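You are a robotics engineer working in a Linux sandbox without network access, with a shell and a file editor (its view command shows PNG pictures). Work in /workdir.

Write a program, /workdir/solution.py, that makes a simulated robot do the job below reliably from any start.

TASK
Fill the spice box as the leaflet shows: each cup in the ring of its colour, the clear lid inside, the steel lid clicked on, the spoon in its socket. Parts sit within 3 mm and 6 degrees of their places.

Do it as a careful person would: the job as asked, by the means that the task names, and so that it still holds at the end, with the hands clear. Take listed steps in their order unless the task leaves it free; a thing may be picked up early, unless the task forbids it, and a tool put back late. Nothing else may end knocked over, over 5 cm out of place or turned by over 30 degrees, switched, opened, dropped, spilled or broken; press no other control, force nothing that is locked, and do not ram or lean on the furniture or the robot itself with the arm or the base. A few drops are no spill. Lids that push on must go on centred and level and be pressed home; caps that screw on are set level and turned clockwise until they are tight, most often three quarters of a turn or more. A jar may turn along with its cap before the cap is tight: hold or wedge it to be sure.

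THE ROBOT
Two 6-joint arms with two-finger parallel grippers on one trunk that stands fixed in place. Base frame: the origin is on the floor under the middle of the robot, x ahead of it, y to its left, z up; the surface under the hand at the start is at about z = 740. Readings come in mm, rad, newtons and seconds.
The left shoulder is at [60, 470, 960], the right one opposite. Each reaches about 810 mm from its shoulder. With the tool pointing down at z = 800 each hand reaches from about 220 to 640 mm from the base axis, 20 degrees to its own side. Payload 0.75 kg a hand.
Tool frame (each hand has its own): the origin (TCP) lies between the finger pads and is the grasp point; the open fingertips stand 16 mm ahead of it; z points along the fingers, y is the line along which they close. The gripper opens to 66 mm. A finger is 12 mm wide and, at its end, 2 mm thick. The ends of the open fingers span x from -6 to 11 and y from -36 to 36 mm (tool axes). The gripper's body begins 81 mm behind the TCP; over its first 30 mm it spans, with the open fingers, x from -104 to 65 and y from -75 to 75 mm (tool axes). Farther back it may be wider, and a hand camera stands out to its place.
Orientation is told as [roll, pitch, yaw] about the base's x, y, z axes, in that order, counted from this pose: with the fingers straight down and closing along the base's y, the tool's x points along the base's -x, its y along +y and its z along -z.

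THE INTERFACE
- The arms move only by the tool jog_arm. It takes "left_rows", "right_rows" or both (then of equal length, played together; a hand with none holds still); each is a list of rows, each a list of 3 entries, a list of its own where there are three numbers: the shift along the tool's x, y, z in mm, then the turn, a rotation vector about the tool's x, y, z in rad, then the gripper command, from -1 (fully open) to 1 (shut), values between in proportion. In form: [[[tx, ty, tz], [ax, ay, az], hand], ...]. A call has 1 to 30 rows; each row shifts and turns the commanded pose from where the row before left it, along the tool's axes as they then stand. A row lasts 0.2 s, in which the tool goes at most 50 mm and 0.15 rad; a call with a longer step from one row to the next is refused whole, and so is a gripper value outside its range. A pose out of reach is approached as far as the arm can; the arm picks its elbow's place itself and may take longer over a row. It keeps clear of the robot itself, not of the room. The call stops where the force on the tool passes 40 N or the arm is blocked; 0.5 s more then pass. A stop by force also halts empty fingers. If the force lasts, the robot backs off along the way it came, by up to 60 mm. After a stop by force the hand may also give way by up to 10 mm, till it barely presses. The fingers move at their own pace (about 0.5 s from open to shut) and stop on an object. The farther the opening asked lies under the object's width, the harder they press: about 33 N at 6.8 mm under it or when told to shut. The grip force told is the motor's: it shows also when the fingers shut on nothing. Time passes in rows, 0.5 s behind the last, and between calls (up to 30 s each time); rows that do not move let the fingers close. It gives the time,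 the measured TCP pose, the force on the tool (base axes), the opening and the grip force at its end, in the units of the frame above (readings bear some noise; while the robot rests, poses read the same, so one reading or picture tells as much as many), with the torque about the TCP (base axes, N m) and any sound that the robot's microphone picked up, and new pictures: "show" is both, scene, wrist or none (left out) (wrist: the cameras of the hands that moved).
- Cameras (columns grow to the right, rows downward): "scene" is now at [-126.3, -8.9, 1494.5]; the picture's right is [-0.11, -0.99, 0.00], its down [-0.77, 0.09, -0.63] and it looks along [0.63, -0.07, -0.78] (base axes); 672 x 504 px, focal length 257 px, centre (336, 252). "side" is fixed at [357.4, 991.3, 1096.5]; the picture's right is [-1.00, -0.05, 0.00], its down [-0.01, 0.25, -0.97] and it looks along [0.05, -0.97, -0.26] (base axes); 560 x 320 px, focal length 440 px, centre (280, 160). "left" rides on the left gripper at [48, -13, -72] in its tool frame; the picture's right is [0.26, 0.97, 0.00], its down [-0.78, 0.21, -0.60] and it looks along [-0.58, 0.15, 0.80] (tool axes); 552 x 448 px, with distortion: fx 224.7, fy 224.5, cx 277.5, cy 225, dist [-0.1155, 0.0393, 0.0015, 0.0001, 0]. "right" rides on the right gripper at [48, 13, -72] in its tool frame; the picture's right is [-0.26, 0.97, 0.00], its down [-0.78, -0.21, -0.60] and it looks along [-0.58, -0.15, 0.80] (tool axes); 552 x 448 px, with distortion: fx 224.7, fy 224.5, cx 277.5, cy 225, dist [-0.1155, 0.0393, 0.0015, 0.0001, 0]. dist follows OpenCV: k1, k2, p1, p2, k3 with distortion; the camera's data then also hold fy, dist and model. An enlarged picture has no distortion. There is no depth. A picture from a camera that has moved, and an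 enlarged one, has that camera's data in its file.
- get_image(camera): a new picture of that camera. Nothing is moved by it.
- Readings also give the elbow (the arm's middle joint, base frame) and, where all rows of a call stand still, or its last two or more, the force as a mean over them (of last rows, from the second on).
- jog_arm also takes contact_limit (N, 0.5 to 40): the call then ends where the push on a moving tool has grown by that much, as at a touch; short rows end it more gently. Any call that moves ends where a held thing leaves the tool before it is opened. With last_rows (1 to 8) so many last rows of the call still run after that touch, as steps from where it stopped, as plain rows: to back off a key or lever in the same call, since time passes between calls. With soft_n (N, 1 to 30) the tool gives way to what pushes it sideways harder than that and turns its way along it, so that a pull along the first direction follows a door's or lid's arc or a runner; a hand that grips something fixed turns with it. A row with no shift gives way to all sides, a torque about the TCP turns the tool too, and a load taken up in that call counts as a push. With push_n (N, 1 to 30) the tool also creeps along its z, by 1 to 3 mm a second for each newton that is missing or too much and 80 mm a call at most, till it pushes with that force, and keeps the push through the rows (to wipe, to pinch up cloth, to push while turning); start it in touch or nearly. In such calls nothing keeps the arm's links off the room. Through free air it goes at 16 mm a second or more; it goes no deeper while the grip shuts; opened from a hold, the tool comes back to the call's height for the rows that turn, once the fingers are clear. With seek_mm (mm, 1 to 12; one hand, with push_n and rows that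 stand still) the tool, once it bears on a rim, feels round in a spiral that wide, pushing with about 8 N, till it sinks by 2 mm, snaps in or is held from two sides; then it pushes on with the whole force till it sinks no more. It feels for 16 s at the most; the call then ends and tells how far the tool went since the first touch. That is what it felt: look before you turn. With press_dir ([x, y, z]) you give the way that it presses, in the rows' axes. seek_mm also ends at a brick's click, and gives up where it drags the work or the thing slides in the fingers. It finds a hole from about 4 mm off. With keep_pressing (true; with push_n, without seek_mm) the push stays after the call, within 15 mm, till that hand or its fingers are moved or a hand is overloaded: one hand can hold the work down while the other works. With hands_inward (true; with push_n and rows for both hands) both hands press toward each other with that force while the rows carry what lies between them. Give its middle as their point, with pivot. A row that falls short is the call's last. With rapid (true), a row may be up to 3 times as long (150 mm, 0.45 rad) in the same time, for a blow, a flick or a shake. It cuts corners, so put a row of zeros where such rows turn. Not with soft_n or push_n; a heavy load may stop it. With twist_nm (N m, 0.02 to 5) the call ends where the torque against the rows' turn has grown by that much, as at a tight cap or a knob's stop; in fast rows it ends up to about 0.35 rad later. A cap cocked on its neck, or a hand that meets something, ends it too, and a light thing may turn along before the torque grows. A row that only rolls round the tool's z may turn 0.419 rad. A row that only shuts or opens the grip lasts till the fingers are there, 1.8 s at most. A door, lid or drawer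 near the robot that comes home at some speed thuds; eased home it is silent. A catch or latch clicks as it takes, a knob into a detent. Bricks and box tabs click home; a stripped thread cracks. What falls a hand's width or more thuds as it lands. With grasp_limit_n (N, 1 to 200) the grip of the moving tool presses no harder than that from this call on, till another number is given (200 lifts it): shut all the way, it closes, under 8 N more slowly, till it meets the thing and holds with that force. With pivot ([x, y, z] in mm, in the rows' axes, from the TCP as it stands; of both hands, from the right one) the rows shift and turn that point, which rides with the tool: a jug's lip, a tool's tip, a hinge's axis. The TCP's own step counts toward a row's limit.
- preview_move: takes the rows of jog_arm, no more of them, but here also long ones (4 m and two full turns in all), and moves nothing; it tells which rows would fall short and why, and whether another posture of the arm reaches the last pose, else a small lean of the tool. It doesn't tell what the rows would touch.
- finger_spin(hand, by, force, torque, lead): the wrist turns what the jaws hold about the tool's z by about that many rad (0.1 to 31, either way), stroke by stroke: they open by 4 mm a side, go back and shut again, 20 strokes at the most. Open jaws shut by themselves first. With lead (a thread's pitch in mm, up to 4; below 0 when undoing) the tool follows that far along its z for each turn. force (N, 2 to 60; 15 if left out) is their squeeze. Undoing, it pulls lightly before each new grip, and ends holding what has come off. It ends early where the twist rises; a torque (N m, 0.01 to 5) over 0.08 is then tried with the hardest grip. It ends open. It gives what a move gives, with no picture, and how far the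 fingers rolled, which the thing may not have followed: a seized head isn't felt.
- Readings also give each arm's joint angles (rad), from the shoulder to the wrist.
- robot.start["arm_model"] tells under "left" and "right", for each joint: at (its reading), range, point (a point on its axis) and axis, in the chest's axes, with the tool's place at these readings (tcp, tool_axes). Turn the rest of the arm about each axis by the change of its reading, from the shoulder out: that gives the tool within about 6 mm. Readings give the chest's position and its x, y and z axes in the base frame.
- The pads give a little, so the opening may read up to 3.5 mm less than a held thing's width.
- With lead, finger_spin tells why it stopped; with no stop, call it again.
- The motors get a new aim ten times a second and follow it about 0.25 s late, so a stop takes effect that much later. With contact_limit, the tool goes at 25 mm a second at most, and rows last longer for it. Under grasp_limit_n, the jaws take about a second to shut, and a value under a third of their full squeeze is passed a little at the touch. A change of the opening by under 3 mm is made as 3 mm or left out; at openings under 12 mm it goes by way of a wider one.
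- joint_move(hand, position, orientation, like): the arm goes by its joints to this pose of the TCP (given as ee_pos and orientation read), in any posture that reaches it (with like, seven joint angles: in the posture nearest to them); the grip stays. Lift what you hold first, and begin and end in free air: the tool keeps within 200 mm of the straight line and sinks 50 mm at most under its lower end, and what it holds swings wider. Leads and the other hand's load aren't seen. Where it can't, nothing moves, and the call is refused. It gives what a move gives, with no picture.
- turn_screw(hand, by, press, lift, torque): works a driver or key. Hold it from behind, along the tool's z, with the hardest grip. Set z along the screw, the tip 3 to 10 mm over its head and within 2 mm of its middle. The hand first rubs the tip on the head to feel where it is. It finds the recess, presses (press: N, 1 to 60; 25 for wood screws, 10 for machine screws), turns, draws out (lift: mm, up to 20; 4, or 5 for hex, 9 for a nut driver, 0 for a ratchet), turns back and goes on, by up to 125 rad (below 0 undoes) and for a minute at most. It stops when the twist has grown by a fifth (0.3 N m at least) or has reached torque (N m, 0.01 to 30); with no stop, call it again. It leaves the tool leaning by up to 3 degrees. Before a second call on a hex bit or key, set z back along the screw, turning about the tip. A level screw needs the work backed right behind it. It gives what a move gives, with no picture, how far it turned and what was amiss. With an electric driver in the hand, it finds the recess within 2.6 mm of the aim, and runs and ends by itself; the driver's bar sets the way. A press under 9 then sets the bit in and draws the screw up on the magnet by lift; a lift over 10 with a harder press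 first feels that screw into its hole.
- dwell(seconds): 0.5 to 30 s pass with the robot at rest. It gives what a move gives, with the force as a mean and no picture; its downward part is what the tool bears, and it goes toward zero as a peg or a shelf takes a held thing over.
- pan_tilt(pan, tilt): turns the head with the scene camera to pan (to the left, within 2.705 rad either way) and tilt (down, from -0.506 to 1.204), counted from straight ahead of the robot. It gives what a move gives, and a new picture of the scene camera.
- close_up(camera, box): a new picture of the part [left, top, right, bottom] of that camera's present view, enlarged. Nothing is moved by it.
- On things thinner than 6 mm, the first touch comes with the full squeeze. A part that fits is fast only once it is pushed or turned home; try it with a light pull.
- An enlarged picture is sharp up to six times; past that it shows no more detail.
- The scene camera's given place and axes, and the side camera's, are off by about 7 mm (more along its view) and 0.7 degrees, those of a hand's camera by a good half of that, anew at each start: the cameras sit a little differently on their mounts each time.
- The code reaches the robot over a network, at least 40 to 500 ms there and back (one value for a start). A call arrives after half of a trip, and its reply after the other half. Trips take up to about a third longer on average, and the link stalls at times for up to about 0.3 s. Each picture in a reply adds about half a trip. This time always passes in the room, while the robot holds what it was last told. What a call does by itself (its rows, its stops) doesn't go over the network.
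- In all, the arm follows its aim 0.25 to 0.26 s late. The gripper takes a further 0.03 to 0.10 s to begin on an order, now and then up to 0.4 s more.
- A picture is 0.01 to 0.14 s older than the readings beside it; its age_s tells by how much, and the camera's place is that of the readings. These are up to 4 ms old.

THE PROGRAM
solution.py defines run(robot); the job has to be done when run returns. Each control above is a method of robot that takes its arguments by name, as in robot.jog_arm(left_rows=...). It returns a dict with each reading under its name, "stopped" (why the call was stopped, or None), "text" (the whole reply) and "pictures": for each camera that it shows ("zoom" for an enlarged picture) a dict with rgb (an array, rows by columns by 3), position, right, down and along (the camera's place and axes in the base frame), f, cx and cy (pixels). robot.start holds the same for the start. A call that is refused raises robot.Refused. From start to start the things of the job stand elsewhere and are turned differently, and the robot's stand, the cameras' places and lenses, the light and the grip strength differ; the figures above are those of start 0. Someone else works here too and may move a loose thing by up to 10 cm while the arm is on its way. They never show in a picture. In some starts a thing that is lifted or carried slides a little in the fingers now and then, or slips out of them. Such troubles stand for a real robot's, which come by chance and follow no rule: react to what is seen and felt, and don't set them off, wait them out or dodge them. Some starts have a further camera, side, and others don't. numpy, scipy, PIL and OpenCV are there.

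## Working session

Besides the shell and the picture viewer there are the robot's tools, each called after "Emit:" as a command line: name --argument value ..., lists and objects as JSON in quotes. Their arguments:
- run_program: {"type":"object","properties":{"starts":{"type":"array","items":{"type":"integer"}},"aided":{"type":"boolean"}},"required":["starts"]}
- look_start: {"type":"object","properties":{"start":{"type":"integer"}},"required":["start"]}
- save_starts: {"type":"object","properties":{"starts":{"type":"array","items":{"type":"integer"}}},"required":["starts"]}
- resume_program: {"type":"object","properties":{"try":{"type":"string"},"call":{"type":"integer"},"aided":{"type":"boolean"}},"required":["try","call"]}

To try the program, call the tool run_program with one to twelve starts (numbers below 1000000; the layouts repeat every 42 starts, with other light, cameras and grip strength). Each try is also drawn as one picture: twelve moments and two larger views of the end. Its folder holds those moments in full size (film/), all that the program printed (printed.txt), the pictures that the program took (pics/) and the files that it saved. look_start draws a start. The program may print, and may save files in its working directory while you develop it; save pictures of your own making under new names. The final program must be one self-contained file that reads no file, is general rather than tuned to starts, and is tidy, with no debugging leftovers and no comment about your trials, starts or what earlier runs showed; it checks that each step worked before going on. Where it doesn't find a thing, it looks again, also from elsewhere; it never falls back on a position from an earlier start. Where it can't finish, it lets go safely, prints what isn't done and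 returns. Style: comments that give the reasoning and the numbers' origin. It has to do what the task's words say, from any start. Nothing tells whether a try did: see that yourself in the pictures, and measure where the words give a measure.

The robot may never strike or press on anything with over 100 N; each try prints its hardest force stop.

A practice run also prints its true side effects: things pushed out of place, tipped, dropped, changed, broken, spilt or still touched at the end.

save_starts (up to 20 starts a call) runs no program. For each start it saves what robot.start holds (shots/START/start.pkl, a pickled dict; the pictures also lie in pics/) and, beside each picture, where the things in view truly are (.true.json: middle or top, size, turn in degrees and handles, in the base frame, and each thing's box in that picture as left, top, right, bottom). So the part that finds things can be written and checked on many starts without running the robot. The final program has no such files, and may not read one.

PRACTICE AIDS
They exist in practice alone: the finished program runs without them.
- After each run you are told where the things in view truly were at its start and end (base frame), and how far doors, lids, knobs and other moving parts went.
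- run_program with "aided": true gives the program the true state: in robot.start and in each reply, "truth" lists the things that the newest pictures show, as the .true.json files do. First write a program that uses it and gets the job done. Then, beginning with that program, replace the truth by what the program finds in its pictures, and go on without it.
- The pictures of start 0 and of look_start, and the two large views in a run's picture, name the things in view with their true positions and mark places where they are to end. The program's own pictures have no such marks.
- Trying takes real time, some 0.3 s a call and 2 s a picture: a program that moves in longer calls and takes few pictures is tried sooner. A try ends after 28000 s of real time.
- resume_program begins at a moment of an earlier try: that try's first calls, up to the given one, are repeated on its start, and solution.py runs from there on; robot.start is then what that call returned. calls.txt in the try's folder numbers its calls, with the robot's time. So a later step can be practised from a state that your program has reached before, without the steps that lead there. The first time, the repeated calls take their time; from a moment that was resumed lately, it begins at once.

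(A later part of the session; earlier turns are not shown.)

```bash
cd /workdir/dev; cat src/80_job.py
```

```text
# ----------------------------------------------------------------------------------- the job

# A part's place: the thing that takes it and the pose there; the heights above that at which the part
# meets one guide after another, and the one at which it is level with the highest thing round it; how
# far short of its place the hand may seem to stop if the part has not come down on an edge; and where
# to aim, one try after another, before looking again; and the heights at which it may be let go.
Seat = namedtuple("Seat", "parent pose guides rim short hops heights", defaults=[2.5, [(0, 0, 0)], [0]])
# The parts have 0.6 to 2.2 mm of play all round, and the notch has 1.5 mm to either side of the key.
HOPS = [(0, 0, 0), *around((0, 0, 0), 1.8), *around((0, 0, 0), 3.4) @ rot_z(30 * DEG)]
KEY_HOPS = [(0, y, 0) for y in (0, 1.6, -1.6, 3, -3)]
# The middle half of a hand's picture, where the fingers and what they hold are.
CLOSE = (138, 70, 414, 294)
TOUCH = np.zeros(6)
# An arm that has to lean its hand farther than this is fully stretched. It then sticks and slips by more
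# than a cup's play, so the cup is better left where the other hand can take it over.
AWKWARD = 33 * DEG
# The eleven parts take some fifteen actions. A part is given up after this many troubles with it, and
# the box is left where it is after this many actions to move it for one part.
MOST_ACTIONS, MOST_TROUBLES, MOST_SLIDES = 90, 8, 6


class Job:
    def __init__(self, robot):
        self.robot = robot
        self.world = world = World(robot)
        world.arms = {side: Arm(world, side) for side in ("right", "left")}
        self.plan = Planner(world)
        # In the leaflet's order. A hand that has to lean far meets the wall of the box before the holder is
        # down; the holder is on its key by then, and slides the rest of the way by itself.
        self.seats = {world.holder: Seat(world.box, pose(BOX_FLOOR * UP), (34, 17.5), 52, 3.5, KEY_HOPS,
                                         heights=(0, 6, 12, 17))}
        self.seats.update((cup, Seat(world.holder, pose(RINGS[cup.name]), (HOLDER_TOP,), 52)) for cup in world.cups)
        self.seats[world.clear_lid] = Seat(world.box, pose((BOX_FLOOR + CUP_TOP) * UP), (9,), 9)
        self.seats[world.steel_lid] = Seat(world.box, pose(48 * UP), (9,), 9, 4.8)
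        self.seats[world.spoon] = Seat(world.box, SOCKET, (31,), 50, 12)
        self.spoon_stand = Seat(world.block, pose(), (22,), 22, 12)
        self.head = self.box_home = self.trying = None
        self.to_review = []
        self.slides, self.troubles = Counter(), Counter()

    # Looking.

    def park(self, arm):
        """Out to the side and up, where the hand hides nothing from the head."""
        out = 1 if arm.name == "left" else -1
        goal = pose((330, 520 * out, 980), tool_axes(0.2 * out))
        if self.head is not None and norm((arm.here - goal)[:3, 3]) > 60:
            stopped = arm.go(*self.plan.way(arm, goal), step=40)
            # An arm that has run into a limit gets out of it by its joints, provided that it is high enough.
            if stopped and (arm.in_step or arm.here[2, 3] < TABLE + 120):
                raise Trouble(stopped)
        if not arm.in_step:
            arm.jump(goal)

    def overview(self):
        """Check with the head that the loose things are where they were, and search for the others."""
        world = self.world
        for arm in world.arms.values():
            self.park(arm)
        if self.head is None:
            self.head = View(self.robot.pan_tilt(pan=0.0, tilt=0.9)["pictures"]["scene"])
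        survey = Survey(world, self.head)
        for thing in world.others():
            loose = thing.parent is None or thing.parent is world.block and self.troubles[thing]
            if loose and not survey.confirm(thing):
                world.lose(thing)
        while self.to_review:
            self.review(survey, self.to_review.pop())
        survey.hunt(world.things)

    def review(self, survey, thing):
        """A part that was felt to go home counts as seated unless the head finds it somewhere else."""
        world, parent = self.world, thing.parent
        there, place = world.belief.value[thing.name], world.at(thing)
        if thing in world.others() and not (survey.confirm(thing) and norm((world.at(thing) - place)[:3, 3]) < 5):
            world.lose(thing)
            survey.hunt([thing])
            note("review", thing.name, thing.known, (world.at(thing) - place)[:3, 3])
            if not thing.known or norm((world.at(thing) - place)[:3, 3]) < 8:
                world.settle(thing, there, thing.play(), parent)

    def locate(self, thing):
        """What the head has not found may lie behind something, so the hands look from above and from the sides."""
        world = self.world
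        for arm in world.arms.values():
            if thing.known:
                return
            out = 1 if arm.name == "left" else -1
            if world.boards[arm.name == "left"].known:
                self.calibrate(arm)
            arm.ask_opening(0)      # shut fingers hide the least
            for x, y, yaw in ((350, 280, 0), (470, 130, -0.4), (520, 330, 0)):
                if not thing.known:
                    arm.move(*self.plan.way(arm, pose((x, out * y, 990), tool_axes(out * yaw, 0.1))))
                    Survey(world, world.picture(arm)).hunt([thing])
            self.park(arm)
        if not thing.known:
            self.troubles[thing] += 2      # three such searches are enough
            raise Trouble(f"the {thing.name} is nowhere to be seen")

    def look(self, arm, thing, slack, close=False):
        """Look at a thing with a hand's camera; Trouble if it is not about where it should be.

        After each miss the hand allows for more, as the head can misjudge how high a thing lies.
        """
        view = self.world.picture(arm, CLOSE if close else None)
        if thing is self.world.spoon and close and not arm.held and tilt_of(self.world.at(thing)) < 0.5:
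            self.check_hollow(view, slack)
        if not self.world.observe(view, thing, slack * (1 + arm.misses) ** 2):
            arm.misses += 1
            raise Trouble(f"the {arm.name} hand does not see the {thing.name} where it should be")

    def check_hollow(self, view, slack):
        """Which way the spoon looks shows only from close above, where the right way fits better by 0.2."""
        world, spoon, half_turn = self.world, self.world.spoon, upright((0, 0, 0), np.pi)
        expected, prior = world.belief.predict(*world.model(view, spoon))
        same, other = (world.match(view, spoon, world.at(spoon) @ F, expected @ F, prior + slack)
                       for F in (pose(), half_turn))
        note("hollow", same and same.share, other and other.share)
        if same and other and other.share > max(same.share + 0.1, 0.6):
            world.settle(spoon, world.belief.value[spoon.name] @ half_turn, slack, spoon.parent)
            raise Trouble("the spoon has its hollow on the other side")

    def zoom_on(self, thing):
        return self.world.enlarged(self.head, apply(self.world.at(thing), thing.middle), 6)

    def calibrate(self, arm):
        """Learn an arm's errors by looking at the large things on its side from three postures."""
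        if arm.calibrated:
            return
        world, found = self.world, 0
        board, out = world.boards[arm.name == "left"], 1 if arm.name == "left" else -1
        arm.set_opening(66)
        world.find_fingers(arm)
        marks = [t for t in world.others() if t in (world.steel_lid, world.box, world.holder, board, world.clear_lid)]
        for x, y, z, yaw, lean in ((-50, -30, 950, -0.3, 0), (0, -130, 930, -0.9, 0.35), (-40, 0, 910, 0.6, -0.2)):
            goal = pose(world.at(board)[:3, 3] * [1, 1, 0] + (x, out * y, z), tool_axes(out * yaw, lean))
            arm.move(*self.plan.way(arm, goal))
            view = world.picture(arm)
            # The nearest thing with clear edges comes first, while the errors are still large.
            marks.sort(key=lambda t: norm((world.at(t) - goal)[:2, 3]) + 200 * (t in (board, world.clear_lid)))
            found += sum(bool(world.observe(view, thing)) for thing in marks)
        if found < 4:
            arm.forget_offsets()
            raise Trouble(f"the {arm.name} hand does not recognise the things under it")
        arm.calibrated = True

    # Taking and putting.

    def pick(self, thing, plan):
        """Take a thing, looking at it from two heights on the way down. Returns the arm that has it."""
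        world, hold, arm = self.world, self.plan.hold[thing], plan.arm
        self.calibrate(arm)
        self.trying = thing, plan.grasp
        arm.ask_opening(hold.opening)
        arm.move(*self.plan.way(arm, above(world.at(thing) @ plan.grasp, hold.clear + 30)))
        if thing.parent:
            slack = thing.play(1.5) + thing.spread(0, 0, 0, 0.2 * bool(self.troubles[thing]))
            world.observe(world.picture(arm), thing.parent, thing.parent.spread(6, 0.5, 0.005, 0.08))
        else:
            _, doubt, tilt = world.rest(thing, world.at(thing)[:3, 3])
            slack = thing.spread(6, doubt, max(tilt, 0.005), 0.08, world.at(thing))
        self.look(arm, thing, slack)
        plan = self.plan.carry(thing, world.at(thing), plan.goals, arm)
        if plan is None:
            raise Trouble(f"seen from near by, the {thing.name} cannot be taken as planned")
        self.trying = thing, plan.grasp
        arm.move(*self.plan.way(arm, above(world.at(thing) @ plan.grasp, hold.clear)))
        self.look(arm, thing, slack, close=thing.radius < 30)
        goal = world.at(thing) @ plan.grasp
        arm.ask_opening(plan.opening)
        arm.arrive(above(goal, hold.clear), 2, 6)
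        arm.arrive(goal, 1.5, 2)
        if norm(arm.miss(goal)) > 5:
            raise Trouble(f"the fingers do not get down to the {thing.name}")
        # 6.8 mm under a thing's width gives the full squeeze.
        arm.set_opening(hold.width - 9)
        if abs(arm.opening - hold.width) > 3:
            raise Trouble(f"the fingers shut to {arm.opening:.0f} mm on the {thing.name}")
        # Shutting squares the thing up with the pads and centres it between them.
        grip = shifted(inv(plan.grasp), -between(goal, arm.here)[:3] * [1, 0, 1])
        world.settle(thing, grip, thing.spread(1.5, 1.5, 0.03, hold.twist, pivot=apply(plan.grasp, PINCH)), arm)
        arm.held = thing
        arm.move(shifted(arm.here, 30 * UP), step=12)
        self.check_grip(arm)
        arm.misses = 0
        return arm

    def holds(self, arm):
        return arm.held is not None and arm.opening > self.plan.hold[arm.held].width - 3.5

    def check_grip(self, arm):
        """See how the thing sits in the fingers now, for it may have slid."""
        world, thing = self.world, arm.held
        if not self.holds(arm):
            raise Trouble(f"the {thing.name} has slipped out of the fingers")
        pinch, twist = apply(inv(self.grip_of(arm)), PINCH), self.plan.hold[thing].twist
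        world.belief.loosen(thing.name, thing.spread(0.3, 0.3, 0.004, 0.1 * twist, pivot=pinch))
        slack = thing.spread(3, 4, 0.1, twist, pivot=pinch)
        # The hand looks along the spoon, so how that has swung or slid is for the head to see.
        if thing is world.spoon and world.observe(self.zoom_on(thing), thing, slack):
            world.observe(world.picture(arm, CLOSE), thing)
        else:
            self.look(arm, thing, slack, close=thing.radius < 30)

    def grip_of(self, arm):
        return self.world.belief.value[arm.held.name]

    def best_goal(self, arm, goals):
        price, place = self.plan.placing(arm, arm.held, [inv(self.grip_of(arm))], goals, give=1)[0]
        if price == np.inf:
            raise Trouble(f"as the {arm.held.name} sits in the fingers, it cannot be put down there")
        return place

    def release(self, arm, place, spread, parent=None):
        """Open a little, so as to touch nothing near by, and go straight up."""
        thing, hold = arm.held, self.plan.hold[arm.held]
        arm.set_opening(hold.width + LOOSE)
        arm.held = None
        self.world.settle(thing, place, spread, parent)
        arm.move(shifted(arm.here, (hold.clear + 20) * UP), step=12)

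    def set_down(self, arm, goals):
        """Leave what the hand holds at a free spot."""
        thing, place = arm.held, self.best_goal(arm, goals)
        arm.move(*self.plan.way(arm, shifted(place @ inv(self.grip_of(arm)), 25 * UP)))
        with contextlib.suppress(Trouble):      # it has to be put down even if it cannot be made out
            self.check_grip(arm)
        if not self.holds(arm):
            raise Trouble(f"the {thing.name} has slipped out of the fingers")
        hand = place @ inv(self.grip_of(arm))
        arm.arrive(shifted(hand, 6 * UP), 3, 3)
        arm.move(shifted(hand, -2 * UP), step=4, extra=TOUCH)
        rests = goals[0] if tilt_of(place) < 1 and not thing.turns else place      # a tipped cup rocks upright
        self.release(arm, rests, thing.spread(3, 0.5, 0.002, 0.05))

    def put_away(self, arm):
        """Put down what the hand holds: the spoon in its block, else upright, else as it can."""
        thing = arm.held
        if thing is self.world.spoon and self.world.block.known:
            with contextlib.suppress(Trouble):
                return self.insert(arm, self.spoon_stand)
            self.lift(arm)
        for ways in (self.plan.standing, self.plan.lying) if arm.held else ():
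            for p in self.plan.free_spots(thing):
                goals = sum(ways(thing, p), [])
                if self.plan.placing(arm, thing, [inv(self.grip_of(arm))], goals)[0][0] < np.inf:
                    return self.set_down(arm, goals)

    def goals(self, thing, seat=None):
        """The poses at which a part counts as in its place. A round one may be turned any way."""
        seat = seat or self.seats[thing]
        base = self.goals(seat.parent)[0] if seat.parent in self.unseated() else self.world.at(seat.parent)
        poses = [base @ seat.pose @ upright((0, 0, 0), yaw) for yaw in YAWS]
        if seat is self.spoon_stand:
            return [T for T in poses if self.plan.carry(thing, T, self.goals(thing))] or poses
        return [shifted(poses[0], height * UP) for height in seat.heights] if thing.turns else poses

    def check_seat(self, arm, parent):
        """Look at what is to take the held part; where the part hides it from the hand, the head looks."""
        world, view, base = self.world, self.world.picture(arm), self.world.chain(parent)[-1]
        seen = world.observe(view, base, base.spread(4, 0.3, 0.003, 0.06))
        if parent is not base:
            seen = world.observe(view, parent, parent.play(2)) or seen
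        if not seen and world.observe(self.zoom_on(base), base, news_only=True) is False:
            raise Trouble(f"the {base.name} is not where it was")

    def insert(self, arm, seat):
        """Bring the held part into a seat, steering by pictures of both."""
        world, thing = self.world, arm.held
        over = seat.rim + self.plan.hold[thing].droop
        there = inv(world.at(seat.parent)) @ self.best_goal(arm, self.goals(thing, seat))
        there[:3, 3] = seat.pose[:3, 3]

        def hand(height, aside=(0, 0, 0)):
            return world.at(seat.parent) @ pose(height * UP + aside) @ there @ inv(self.grip_of(arm))

        for hops in (seat.hops, HOPS[:7], HOPS):
            arm.move(*self.plan.way(arm, hand(over)))
            self.check_grip(arm)
            self.check_seat(arm, seat.parent)
            place = world.at(seat.parent) @ there
            low = (self.best_goal(arm, [shifted(place, height * UP) for height in seat.heights]) - place)[2, 3]
            foot = self.grip_of(arm)[:3, 3]
            marks = apply(self.grip_of(arm), [(0, 0, 0)] + [(79, 0, HOLDER_TOP)] * (thing is world.holder))
            arm.arrive(hand(over - 5), 2, 4, foot)
            for k, aside in enumerate(hops):
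                world.heard = ""
                for height in seat.guides[-1 if k else 0:]:
                    if arm.arrive(hand(height + 4, aside), 0.8, 2.5, marks) > 3.5:
                        raise Trouble(f"the hand does not get the {thing.name} over its place")
                    note("mouth", np.array(aside), arm.miss(hand(height, aside), marks).ravel())
                # Aiming 3 mm too low makes sure of the touch; the soft joints then press with some 3 N.
                arm.move(hand(low - 3, aside), step=5, extra=TOUCH)
                note("down", low, arm.miss(hand(low), marks).ravel(), arm.reply[arm.name + "_ft_force"])
                down = arm.miss(hand(low), foot)[2] < seat.short
                if down and (thing is not world.steel_lid or self.press(arm, foot)):
                    if thing is world.holder or thing in world.cups:
                        self.centre(arm, there, low)
                    return self.release(arm, there, thing.play(), seat.parent)
        raise Trouble(f"the {thing.name} does not go down into its place")

    def centre(self, arm, there, low):
        """The holder's play and a cup's add up to 3 mm, so whatever is held draws it to the box's middle."""
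        world = self.world
        place = world.at(world.box) @ pose(BOX_FLOOR * UP + there[:3, 3] * [1, 1, 0], there[:3, :3])
        goal, foot = place @ inv(self.grip_of(arm)), self.grip_of(arm)[:3, 3]
        if norm(arm.miss(goal, foot)[:2]) > 1.2:
            # It is let go just off the floor, as touching down again would take it aside by a millimetre.
            arm.arrive(shifted(goal, max(low, 1.5) * UP), 0.7, 1.5, foot)
            note("centred", arm.miss(goal, foot))
            if arm.held is not world.holder:
                world.belief.loosen(world.holder.name, world.holder.play())

    def press(self, arm, foot):
        """Press the steel lid straight down, harder and harder, and tell whether it was heard to snap on."""
        home = shifted(arm.here, -2 * UP)
        for newtons in range(8, 45, 6):      # the robot itself stops at 40 N
            if "snap" in self.world.heard or arm.go(home, extra=arm.bearing(-newtons * UP, foot)):
                break
            note("press", newtons, arm.miss(home, foot), arm.reply[arm.name + "_ft_force"])
        arm.go(arm.here, extra=TOUCH)
        return "snap" in self.world.heard

    def check_seated(self, arm, thing):
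        """Look at a part that has been let go; if it is seen to sit wrong, it counts as loose again."""
        world, seat = self.world, self.seats[thing]
        if thing is world.steel_lid:      # it has snapped on, and must not be pulled at any more
            return
        # Straight from above, the rim of a cup cannot be told from its spice; that is left to the head.
        if thing is world.spoon:
            world.observe(self.zoom_on(thing), thing)
            seen = world.observe(world.picture(arm, CLOSE), thing, thing.play(0.3) + thing.spread(0, 0, 0, 0.2))
        else:
            seen = thing not in world.cups and world.observe(world.picture(arm), thing, thing.spread(3, 4, 0.05, 0.1))
        if seen:
            there = world.belief.value[thing.name]
            off = between(seat.pose @ upright((0, 0, 0), 0 if thing.turns else yaw_of(there)), there)
            note("seated", thing.name, off[:3], off[3:] / DEG)
            if norm(off[:3]) > 3 or abs(off[5]) > 4.5 * DEG or norm(off[3:5]) > 5 * DEG and thing is not world.spoon:
                world.settle(thing, world.at(thing), thing.spread(1, 1, 0.01, 0.02))
                raise Trouble(f"the {thing.name} does not sit in its place")
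        # The lid is about to hide the cups, so after the last one all are looked at once more.
        self.to_review = list(world.cups) if thing is world.cups[-1] else [thing]

    # Moving the box.

    def slide_box(self, target, slide):
        world, box, arm = self.world, self.world.box, slide.arm
        self.calibrate(arm)
        arm.ask_opening(PUSH_OPENING)
        arm.move(*self.plan.way(arm, shifted(slide.first, 70 * UP)))
        self.look(arm, box, box.spread(6, 0.5, 0.003, 0.05))
        slide = self.plan.slide(target, arm)
        if slide is None:
            raise Trouble("seen from near by, the box cannot be slid as planned")
        _, _, opening, first, last, gap = slide
        arm.ask_opening(opening)
        arm.move(*self.plan.way(arm, shifted(first, 45 * UP)))
        arm.arrive(shifted(first, 30 * UP), 2.5, 6)
        arm.arrive(first, 3, 2)
        if norm(arm.miss(first)) > 6:
            raise Trouble("the fingers do not get down beside the wall of the box")
        # A pinched wall is raised a little, so that a hand that sags on the way does not press the box down.
        raised = 0 if gap else 8
        if raised:
            arm.set_opening(0)
        # The waist gives 8 mm to a newton, so what the hand falls short by is added as it goes.
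        start, shift, extra = arm.here, (last - first)[:3, 3], np.zeros(6)
        for s in [*np.linspace(0, 1, int(norm(shift) / 30) + 2)[0 if raised else 1:], 1]:
            goal = shifted(first, s * shift + raised * UP)
            stopped = arm.go(goal, step=8, extra=extra)
            note("slid", arm.miss(goal), arm.reply[arm.name + "_ft_force"], extra * STIFFNESS)
            extra += 0.8 * (arm.reading_for(goal) - arm.q)
            if stopped or norm(arm.reply[arm.name + "_ft_force"]) > 25:
                break
        if raised:
            arm.go(shifted(arm.here, (start - arm.here)[2, 3] * UP), step=4, extra=TOUCH)
            arm.set_opening(opening)
        moved = unit(shift) * max(unit(shift) @ (arm.here - start)[:3, 3] - gap, 0)
        world.settle(box, shifted(world.at(box), moved), box.spread(6, 0.5, 0.002, 0.12))
        back = shifted(arm.here, -gap * unit(shift))
        arm.move(back, shifted(back, 70 * UP), step=12)
        arm.set_opening(PUSH_OPENING)
        self.look(arm, box, box.spread(15, 0.5, 0.002, 0.2))

    def homeward(self):
        """Where the closed box goes: as near its first place as leaves the spoon 15 mm of reach to spare."""
        world, here = self.world, self.world.at(self.world.box)[:3, 3]
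        astray, goal = here - self.box_home, self.goals(world.spoon)[0]
        for left in np.arange(25, norm(astray) - 10, 15):
            farther = shifted(goal, (left - 15) * unit(astray) - astray)
            if self.plan.carry(world.spoon, world.at(world.spoon), [farther]):
                return self.box_home + left * unit(astray)
        return None

    def shift_box_for(self, part):
        """One action toward having the box where it should be for a part. Returns whether one was due.

        It is drawn to where both arms reach into it, and goes back before the spoon, which sliding would turn.
        """
        world, here, beyond = self.world, self.world.at(self.world.box), self.plan.beyond_reach
        target = self.homeward() if part is world.spoon else self.plan.workplace()
        due = target is not None and (part is world.spoon or beyond(here[:3, 3]) > beyond(target) + 15)
        if not due or self.slides[part] >= MOST_SLIDES:
            return False
        self.slides[part] += 1
        shift = target - here[:3, 3]
        lane = [(apply(here, (x, y, 0)) + s * shift, r + 5)
                for s in np.linspace(0, 1, 12) for x, y, r, _ in world.box.solids]
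        for thing in self.seats:
            if thing.known and thing.parent is None and thing is not world.spoon:
                if min(norm(world.at(thing)[:2, 3] - p[:2]) - r for p, r in lane) < thing.radius:
                    goals = [shifted(goal, shift) for goal in self.goals(thing)]
                    self.move_aside(thing, self.plan.by_way_of(thing, goals, [(p, r + 25) for p, r in lane]))
                    return True
        slide = self.plan.slide(target)
        if slide:
            self.slide_box(target, slide)
        return bool(slide)

    # The steps.

    def move_aside(self, thing, plan):
        if plan is None:
            raise Trouble(f"no hand can bring the {thing.name} nearer to its place")
        self.set_down(self.pick(thing, plan), plan.goals)

    def advance(self, thing):
        """One action toward seating a part."""
        world, seat = self.world, self.seats[thing]
        for arm in world.arms.values():
            if arm.misses > 2:      # either its errors are misjudged, or the head has taken something else for the part
                arm.forget_offsets()
                if thing.parent is None:
                    world.lose(thing)
        for needed in (*world.boards, world.box, *[world.block] * (thing is world.spoon), thing):
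            self.locate(needed)
        if self.box_home is None:
            self.box_home = world.at(world.box)[:3, 3].copy()
        # A spoon that lies, or looks an awkward way, is first stood in its block and taken afresh from there.
        if thing is world.spoon and (tilt_of(world.at(thing)) > 0.5
                                     or not self.plan.carry(thing, world.at(thing), self.goals(thing))):
            seat = self.spoon_stand
        elif self.shift_box_for(thing):
            return None
        goals = self.goals(thing, seat)
        plan = self.plan.carry(thing, world.at(thing), goals)
        if plan is None:
            return self.move_aside(thing, self.plan.by_way_of(thing, goals))
        if thing in world.cups and -plan.grasp[2, 2] < np.cos(AWKWARD):
            if relay := self.plan.by_way_of(thing, goals, most=plan.price - 2):
                return self.move_aside(thing, relay)
        arm = plan.arm
        note("plan", thing.name, plan.price, plan.arm.name, np.arccos(-plan.grasp[2, 2]) / DEG)
        if thing.radius > 80:
            # A wide part hides the box, so the hand looks at that first, from where it is going to be.
            self.calibrate(arm)
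            place = self.plan.placing(arm, thing, [plan.grasp], plan.goals)[0][1]
            arm.ask_opening(66)
            arm.move(*self.plan.way(arm, shifted(place @ plan.grasp, 75 * UP)))
            self.look(arm, world.box, world.box.spread(4, 0.3, 0.003, 0.08))
            plan = plan._replace(goals=self.goals(thing))
        self.insert(self.pick(thing, plan), seat)
        if seat is not self.spoon_stand:
            self.check_seated(arm, thing)

    def lift(self, arm):
        """Raise a hand clear of the table, first letting go of whatever it has shut on by mistake."""
        if arm.held and not self.holds(arm):
            self.world.lose(arm.held)
            arm.held = None
        if arm.held is None and arm.opening > arm.asked + 2:
            arm.set_opening(arm.opening + LOOSE)
        if arm.here[2, 3] < TABLE + 120:
            arm.go(shifted(arm.here, (TABLE + 130 - arm.here[2, 3]) * UP), step=12)

    def recover(self):
        """After trouble: lift the hands clear, and put down what they still hold so as to take it afresh."""
        for arm in self.world.arms.values():
            for _ in range(3):
                with contextlib.suppress(Trouble, self.robot.Refused):
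                    self.lift(arm)
                    if not arm.held:
                        break
                    self.put_away(arm)
            if arm.held:      # no free spot could be reached, so it is lowered where it is until it touches
                thing = arm.held
                arm.go(shifted(arm.here, (TABLE - self.world.at(thing)[2, 3]) * UP), step=4, extra=TOUCH)
                self.release(arm, self.world.at(thing), thing.spread(5, 5, 0.1, 0.1))

    def unseated(self):
        return [thing for thing, seat in self.seats.items() if thing.parent is not seat.parent]

    def do(self):
        """Seat the parts in order, looking the table over before each action. Returns what is left undone."""
        for _ in range(MOST_ACTIONS):
            self.trying = None
            try:
                self.overview()
                if not self.unseated():
                    break
                self.advance(self.unseated()[0])
            except Exception as why:      # whatever has gone wrong, the hands must not be left as they are
                print(f"Trouble: {why}.")
                note(traceback.format_exc()) if not isinstance(why, Trouble) else None
                self.plan.failed += [self.trying] if self.trying else []
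                self.recover()
                self.troubles.update(self.unseated()[:1])
                if max(self.troubles.values(), default=0) > MOST_TROUBLES:
                    break
        for arm in self.world.arms.values():
            with contextlib.suppress(Trouble, self.robot.Refused):
                self.park(arm)
        box = self.world.box
        astray = self.box_home is not None and norm(self.world.at(box)[:3, 3] - self.box_home) > 50
        return self.unseated() + [box] * bool(astray)


def run(robot):
    undone = Job(robot).do()
    if undone:
        print("Not in place: " + ", ".join(thing.name for thing in undone) + ".")
    else:
        print("The spice box is filled and closed, and the spoon is in its socket.")
```

```bash
cd /workdir/dev; cat t_plan4.py; cat ../runs/036_start207/printed.txt; ls ../runs/036_start207
```

```text
# a cup lies at a random place near its way to the box; usage: t_plan4.py FROM TO
from t_path import *
for seed in range(int(sys.argv[1]),int(sys.argv[2])):
    rng=np.random.default_rng(seed); s=int(rng.integers(42)); j,w=make(s,rng); out=[]; t0=time.time(); st=fresh()
    victim=w.cups[rng.integers(7)]; adv=j.advance; state={'done':False}
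    class Done(Exception): pass
    def advance(thing):
        if thing is not victim and state['done']: raise Done
        if thing is victim and not state['done']:
            state['done']=True; out.clear(); a=w.at(victim)[:3,3]; b=w.at(w.box)[:3,3]
            for k in range(300):
                p=a+(b-a)*rng.uniform(0,.7)+rng.uniform(0,170)*heading(np.float64(rng.uniform(0,7))); d=w.inside_boards(p)
                if -21<d<3 or p[0]<w.table_edge+10 or p[0]>w.back_edge()+25: continue
                if any(norm((w.at(o)[:3,3]-p)[:2])<o.radius+25 for o in w.others(victim,*w.boards) if o.parent is None): continue
                if norm((apply(w.at(w.box),(0,SOCKET_Y,0))-p)[:2])<32: continue
                p[2]=740+9*(d>0)+21; az=rng.uniform(0,2*np.pi); R=rot_z(az)@rot_y(np.pi/2)
                w.settle(victim,pose(p-R@victim.middle,R),np.ones(6)); r=p-SHOULDER['right']
                out.append(f'{victim.name[:4]} {p[:2]} d{norm(r[:2]):.0f} off{wrap(az-np.arctan2(r[1],r[0]))/DEG:.0f}'); break
        return adv(thing)
    j.advance=advance
    try: ok=follow(j,w,out,st)
    except Done: ok=True
    print(seed,s,'ok' if ok else 'FAIL','|'.join(dict.fromkeys(o[:40] for o in out if o[:2]!='pu')),f"m{st['m'][0]:.2f}q{st['m'][1]} s{st['d'][0]:.1f}",f'{time.time()-t0:.0f}s',flush=True)
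Trouble: stopped in row 9 (right hand): the held thing left the tool.
Trouble: stopped in row 6 (right hand): the held thing left the tool.
Trouble: no hand can bring the chilli nearer to its place.
Trouble: no hand can bring the chilli nearer to its place.
Trouble: no hand can bring the chilli nearer to its place.
Trouble: no hand can bring the chilli nearer to its place.
Trouble: no hand can bring the chilli nearer to its place.
Trouble: no hand can bring the chilli nearer to its place.
Trouble: no hand can bring the chilli nearer to its place.
Trouble: no hand can bring the chilli nearer to its place.
Not in place: chilli, turmeric, rock salt, cumin, clear lid, steel lid, spoon, box.
calls.txt
film
film.png
pics
printed.txt
solution.py
```

View /workdir/runs/036_start207/film.png

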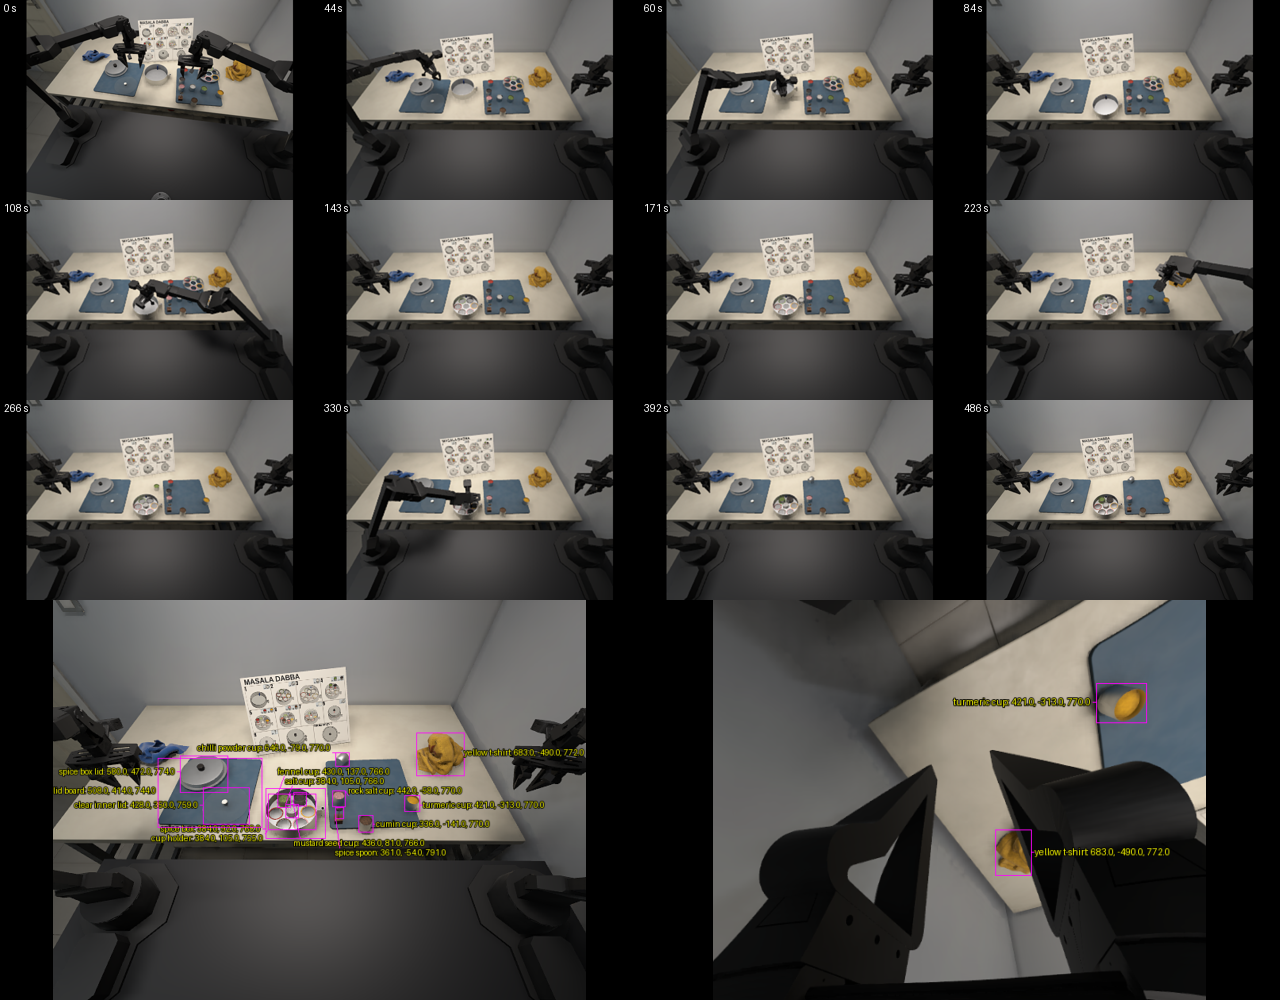

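```bash
cd /workdir; tail -n 60 runs/036_start207/calls.txt | cut -c1-160; cat dev/t_path.py; cat dev/build.sh
```

```text
172 317.4 s close_up
173 320.6 s jog_arm
174 320.7 s close_up
175 321.2 s get_image
176 322.8 s jog_arm
177 323.8 s jog_arm
178 325.2 s jog_arm
179 326.3 s jog_arm
180 328.4 s jog_arm
181 329.4 s jog_arm
182 330.5 s jog_arm
183 331.5 s jog_arm
184 332.6 s jog_arm
185 333.6 s jog_arm
186 334.7 s jog_arm
187 336.3 s jog_arm
188 340.6 s jog_arm
189 340.7 s close_up
190 340.9 s close_up
191 341.2 s close_up
192 350.0 s jog_arm
193 350.1 s get_image
194 351.7 s jog_arm
195 351.9 s close_up
196 353.3 s jog_arm
197 354.3 s jog_arm
198 355.6 s jog_arm
199 356.6 s jog_arm
200 357.6 s jog_arm
201 358.7 s jog_arm
202 360.1 s jog_arm
203 360.2 s close_up
204 363.1 s jog_arm
205 364.4 s jog_arm
206 369.1 s jog_arm
207 369.2 s close_up
208 369.4 s close_up
209 369.7 s close_up
210 392.0 s close_up
211 408.3 s close_up
212 408.6 s close_up
213 408.8 s close_up
214 421.0 s close_up
215 421.2 s close_up
216 421.4 s close_up
217 434.6 s close_up
218 434.8 s close_up
219 435.0 s close_up
220 446.4 s close_up
221 446.6 s close_up
222 446.9 s close_up
223 459.6 s close_up
224 459.9 s close_up
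225 460.1 s close_up
226 472.0 s close_up
227 472.2 s close_up
228 472.5 s close_up
229 485.3 s close_up
230 485.5 s close_up
231 485.7 s close_up
# dry run that also follows the ways and reports joint extremes; usage: t_path.py seed starts...
from t_plan2 import *
LOW=np.array([-3.054,-1.815,0.035,-3.054,0.15,-3.054]); HIGH=np.array([3.054,1.222,3.107,3.054,2.199,3.054])
def follow(j,w,out,stat):
    P=j.plan
    def go(arm,*goals,**k):
        last=arm.here; q=arm.reading_for(last)
        for g in goals:
            for T in arm.path(last,g,28):
                n=arm.reading_for(T)
                m=np.minimum(n-LOW,HIGH-n)
                if m.min()<stat['m'][0]: stat['m']=(m.min(),int(m.argmin()),stat['what'],T[:3,3].round())
                d=np.abs(n-q).max()
                if d>stat['d'][0]: stat['d']=(d,int(np.abs(n-q).argmax()),stat['what'],T[:3,3].round())
                if arm.held and stat.get('level'):
                    t=tilt_of(T@w.belief.value[arm.held.name])
                    if t>stat['t'][0]: stat['t']=(t,stat['what'])
                q=n
            last=g
        arm.q=q
    for a in w.arms.values(): a.move=(lambda a:lambda *g,**k:go(a,*g))(a); a.in_step=True
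    def park(a): a.move(*P.way(a,pose((330,520*(1 if a.name=='left' else -1),980),tool_axes(0.2*(1 if a.name=='left' else -1)))))
    def slide_box(target,s):
        a=s.arm; stat['what']='slide'; a.opening=s.opening
        a.move(*P.way(a,shifted(s.first,70*UP)),s.first,s.last,shifted(s.last,70*UP))
        w.settle(w.box,shifted(w.at(w.box),(target-w.at(w.box)[:3,3])*[1,1,0]),np.ones(6)); out.append(f"{'push' if s.gap else 'pull'} {s.arm.name[0]}{ln(s.first)} {target[:2]}"); park(a)
    def pick(t,plan):
        a=plan.arm; j.cur=t,plan,w.at(t); stat['what']='to '+t.name; a.opening=plan.opening; h=P.hold[t]; g=w.at(t)@plan.grasp
        a.move(*P.way(a,above(g,h.clear+30)),g); stat['level']=tilt_of(w.at(t))<.1; w.settle(t,inv(plan.grasp),np.ones(6),a); a.held=t; a.opening=h.width
        stat['what']='with '+t.name; a.move(shifted(g,30*UP)); return a
    def leave(a,pl,over):
        t,p,_=j.cur; stat['level']&=tilt_of(pl)<.1; a.move(*P.way(a,shifted(pl@p.grasp,over*UP)),pl@p.grasp); a.held=None
    def set_down(a,goals):
        t,p,T0=j.cur; pl=P.placing(a,t,[p.grasp],goals)[0][1]; out.append(f'via {t.name[:4]} {a.name[0]}{ln(T0@p.grasp)}>{ln(pl@p.grasp)} {goals[0][:2,3]}t{tilt_of(pl)/DEG:.0f}')
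        leave(a,pl,25); w.settle(t,goals[0] if tilt_of(pl)<1 and not t.turns else pl,np.ones(6)); stat['what']='from '+t.name; a.move(shifted(a.here,46*UP)); park(a)
    def insert(a,seat):
        t,p,_=j.cur; pl=P.placing(a,t,[p.grasp],p.goals)[0][1]; up=pl[2,3]-p.goals[0][2,3]
        if p.price>18 or up>1: out.append(f'{t.name[:4]} {a.name[0]}{ln(pl@p.grasp)} ${p.price:.0f} s{norm(wrist_of(a.name,pl@p.grasp)):.0f}'+(f' UP{up:.0f}' if up>1 else ''))
        leave(a,pl,seat.rim+P.hold[t].droop); w.settle(t,inv(w.at(seat.parent))@shifted(pl,-up*UP),np.ones(6),seat.parent); stat['what']='from '+t.name; a.move(shifted(a.here,46*UP)); park(a)
    j.slide_box,j.pick,j.set_down,j.insert=slide_box,pick,set_down,insert
    j.look=j.check_seated=j.calibrate=lambda *a,**k:None
    fails=0
    for k in range(40):
        if not j.unseated(): return True
        try: j.advance(j.unseated()[0])
        except Trouble as e:
            out.append(f'TROUBLE {e}'); fails+=1
            if fails>1: return False
def fresh(): return dict(m=(9,),d=(0,),t=(0,''),what='')
def tell(st): return f"|| margin {st['m'][0]:.2f} q{st['m'][1]} {st['m'][2]} {st['m'][3]} step {st['d'][0]:.2f} q{st['d'][1]} {st['d'][2]}"+(f" tilt {st['t'][0]/DEG:.0f} {st['t'][1]}" if st['t'][0]>.02 else '')
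if __name__=='__main__':
  for arg in sys.argv[2:]:
    s,dx,dy=(list(map(int,arg.split(',')))+[0,0])[:3]; seed=int(sys.argv[1])
    j,w=make(s,np.random.default_rng(seed*100+s) if seed else None,dx,dy); t0=time.time(); out=[]; home=w.at(w.box)[:3,3].copy(); st=fresh()
    ok=follow(j,w,out,st)
    print(arg,'ok' if ok else 'FAIL','|'.join(o for o in out if o[:2]!='pu'),tell(st),f'{time.time()-t0:.0f}s',flush=True)
cd /workdir/dev
if [ "$1" = clean ]; then cat src/*.py | grep -v '^ *note(' | python3 -c "
import sys,re
s=re.sub(r'\n+(# ------)', r'\n\n\n\1', sys.stdin.read()); sys.stdout.write(re.sub(r'\n{4,}', '\n\n\n', s))" > ../solution.py; else cat src/*.py debug.py $1 > ../solution.py; fi
python3 -m py_compile ../solution.py; rm -rf ../__pycache__
```

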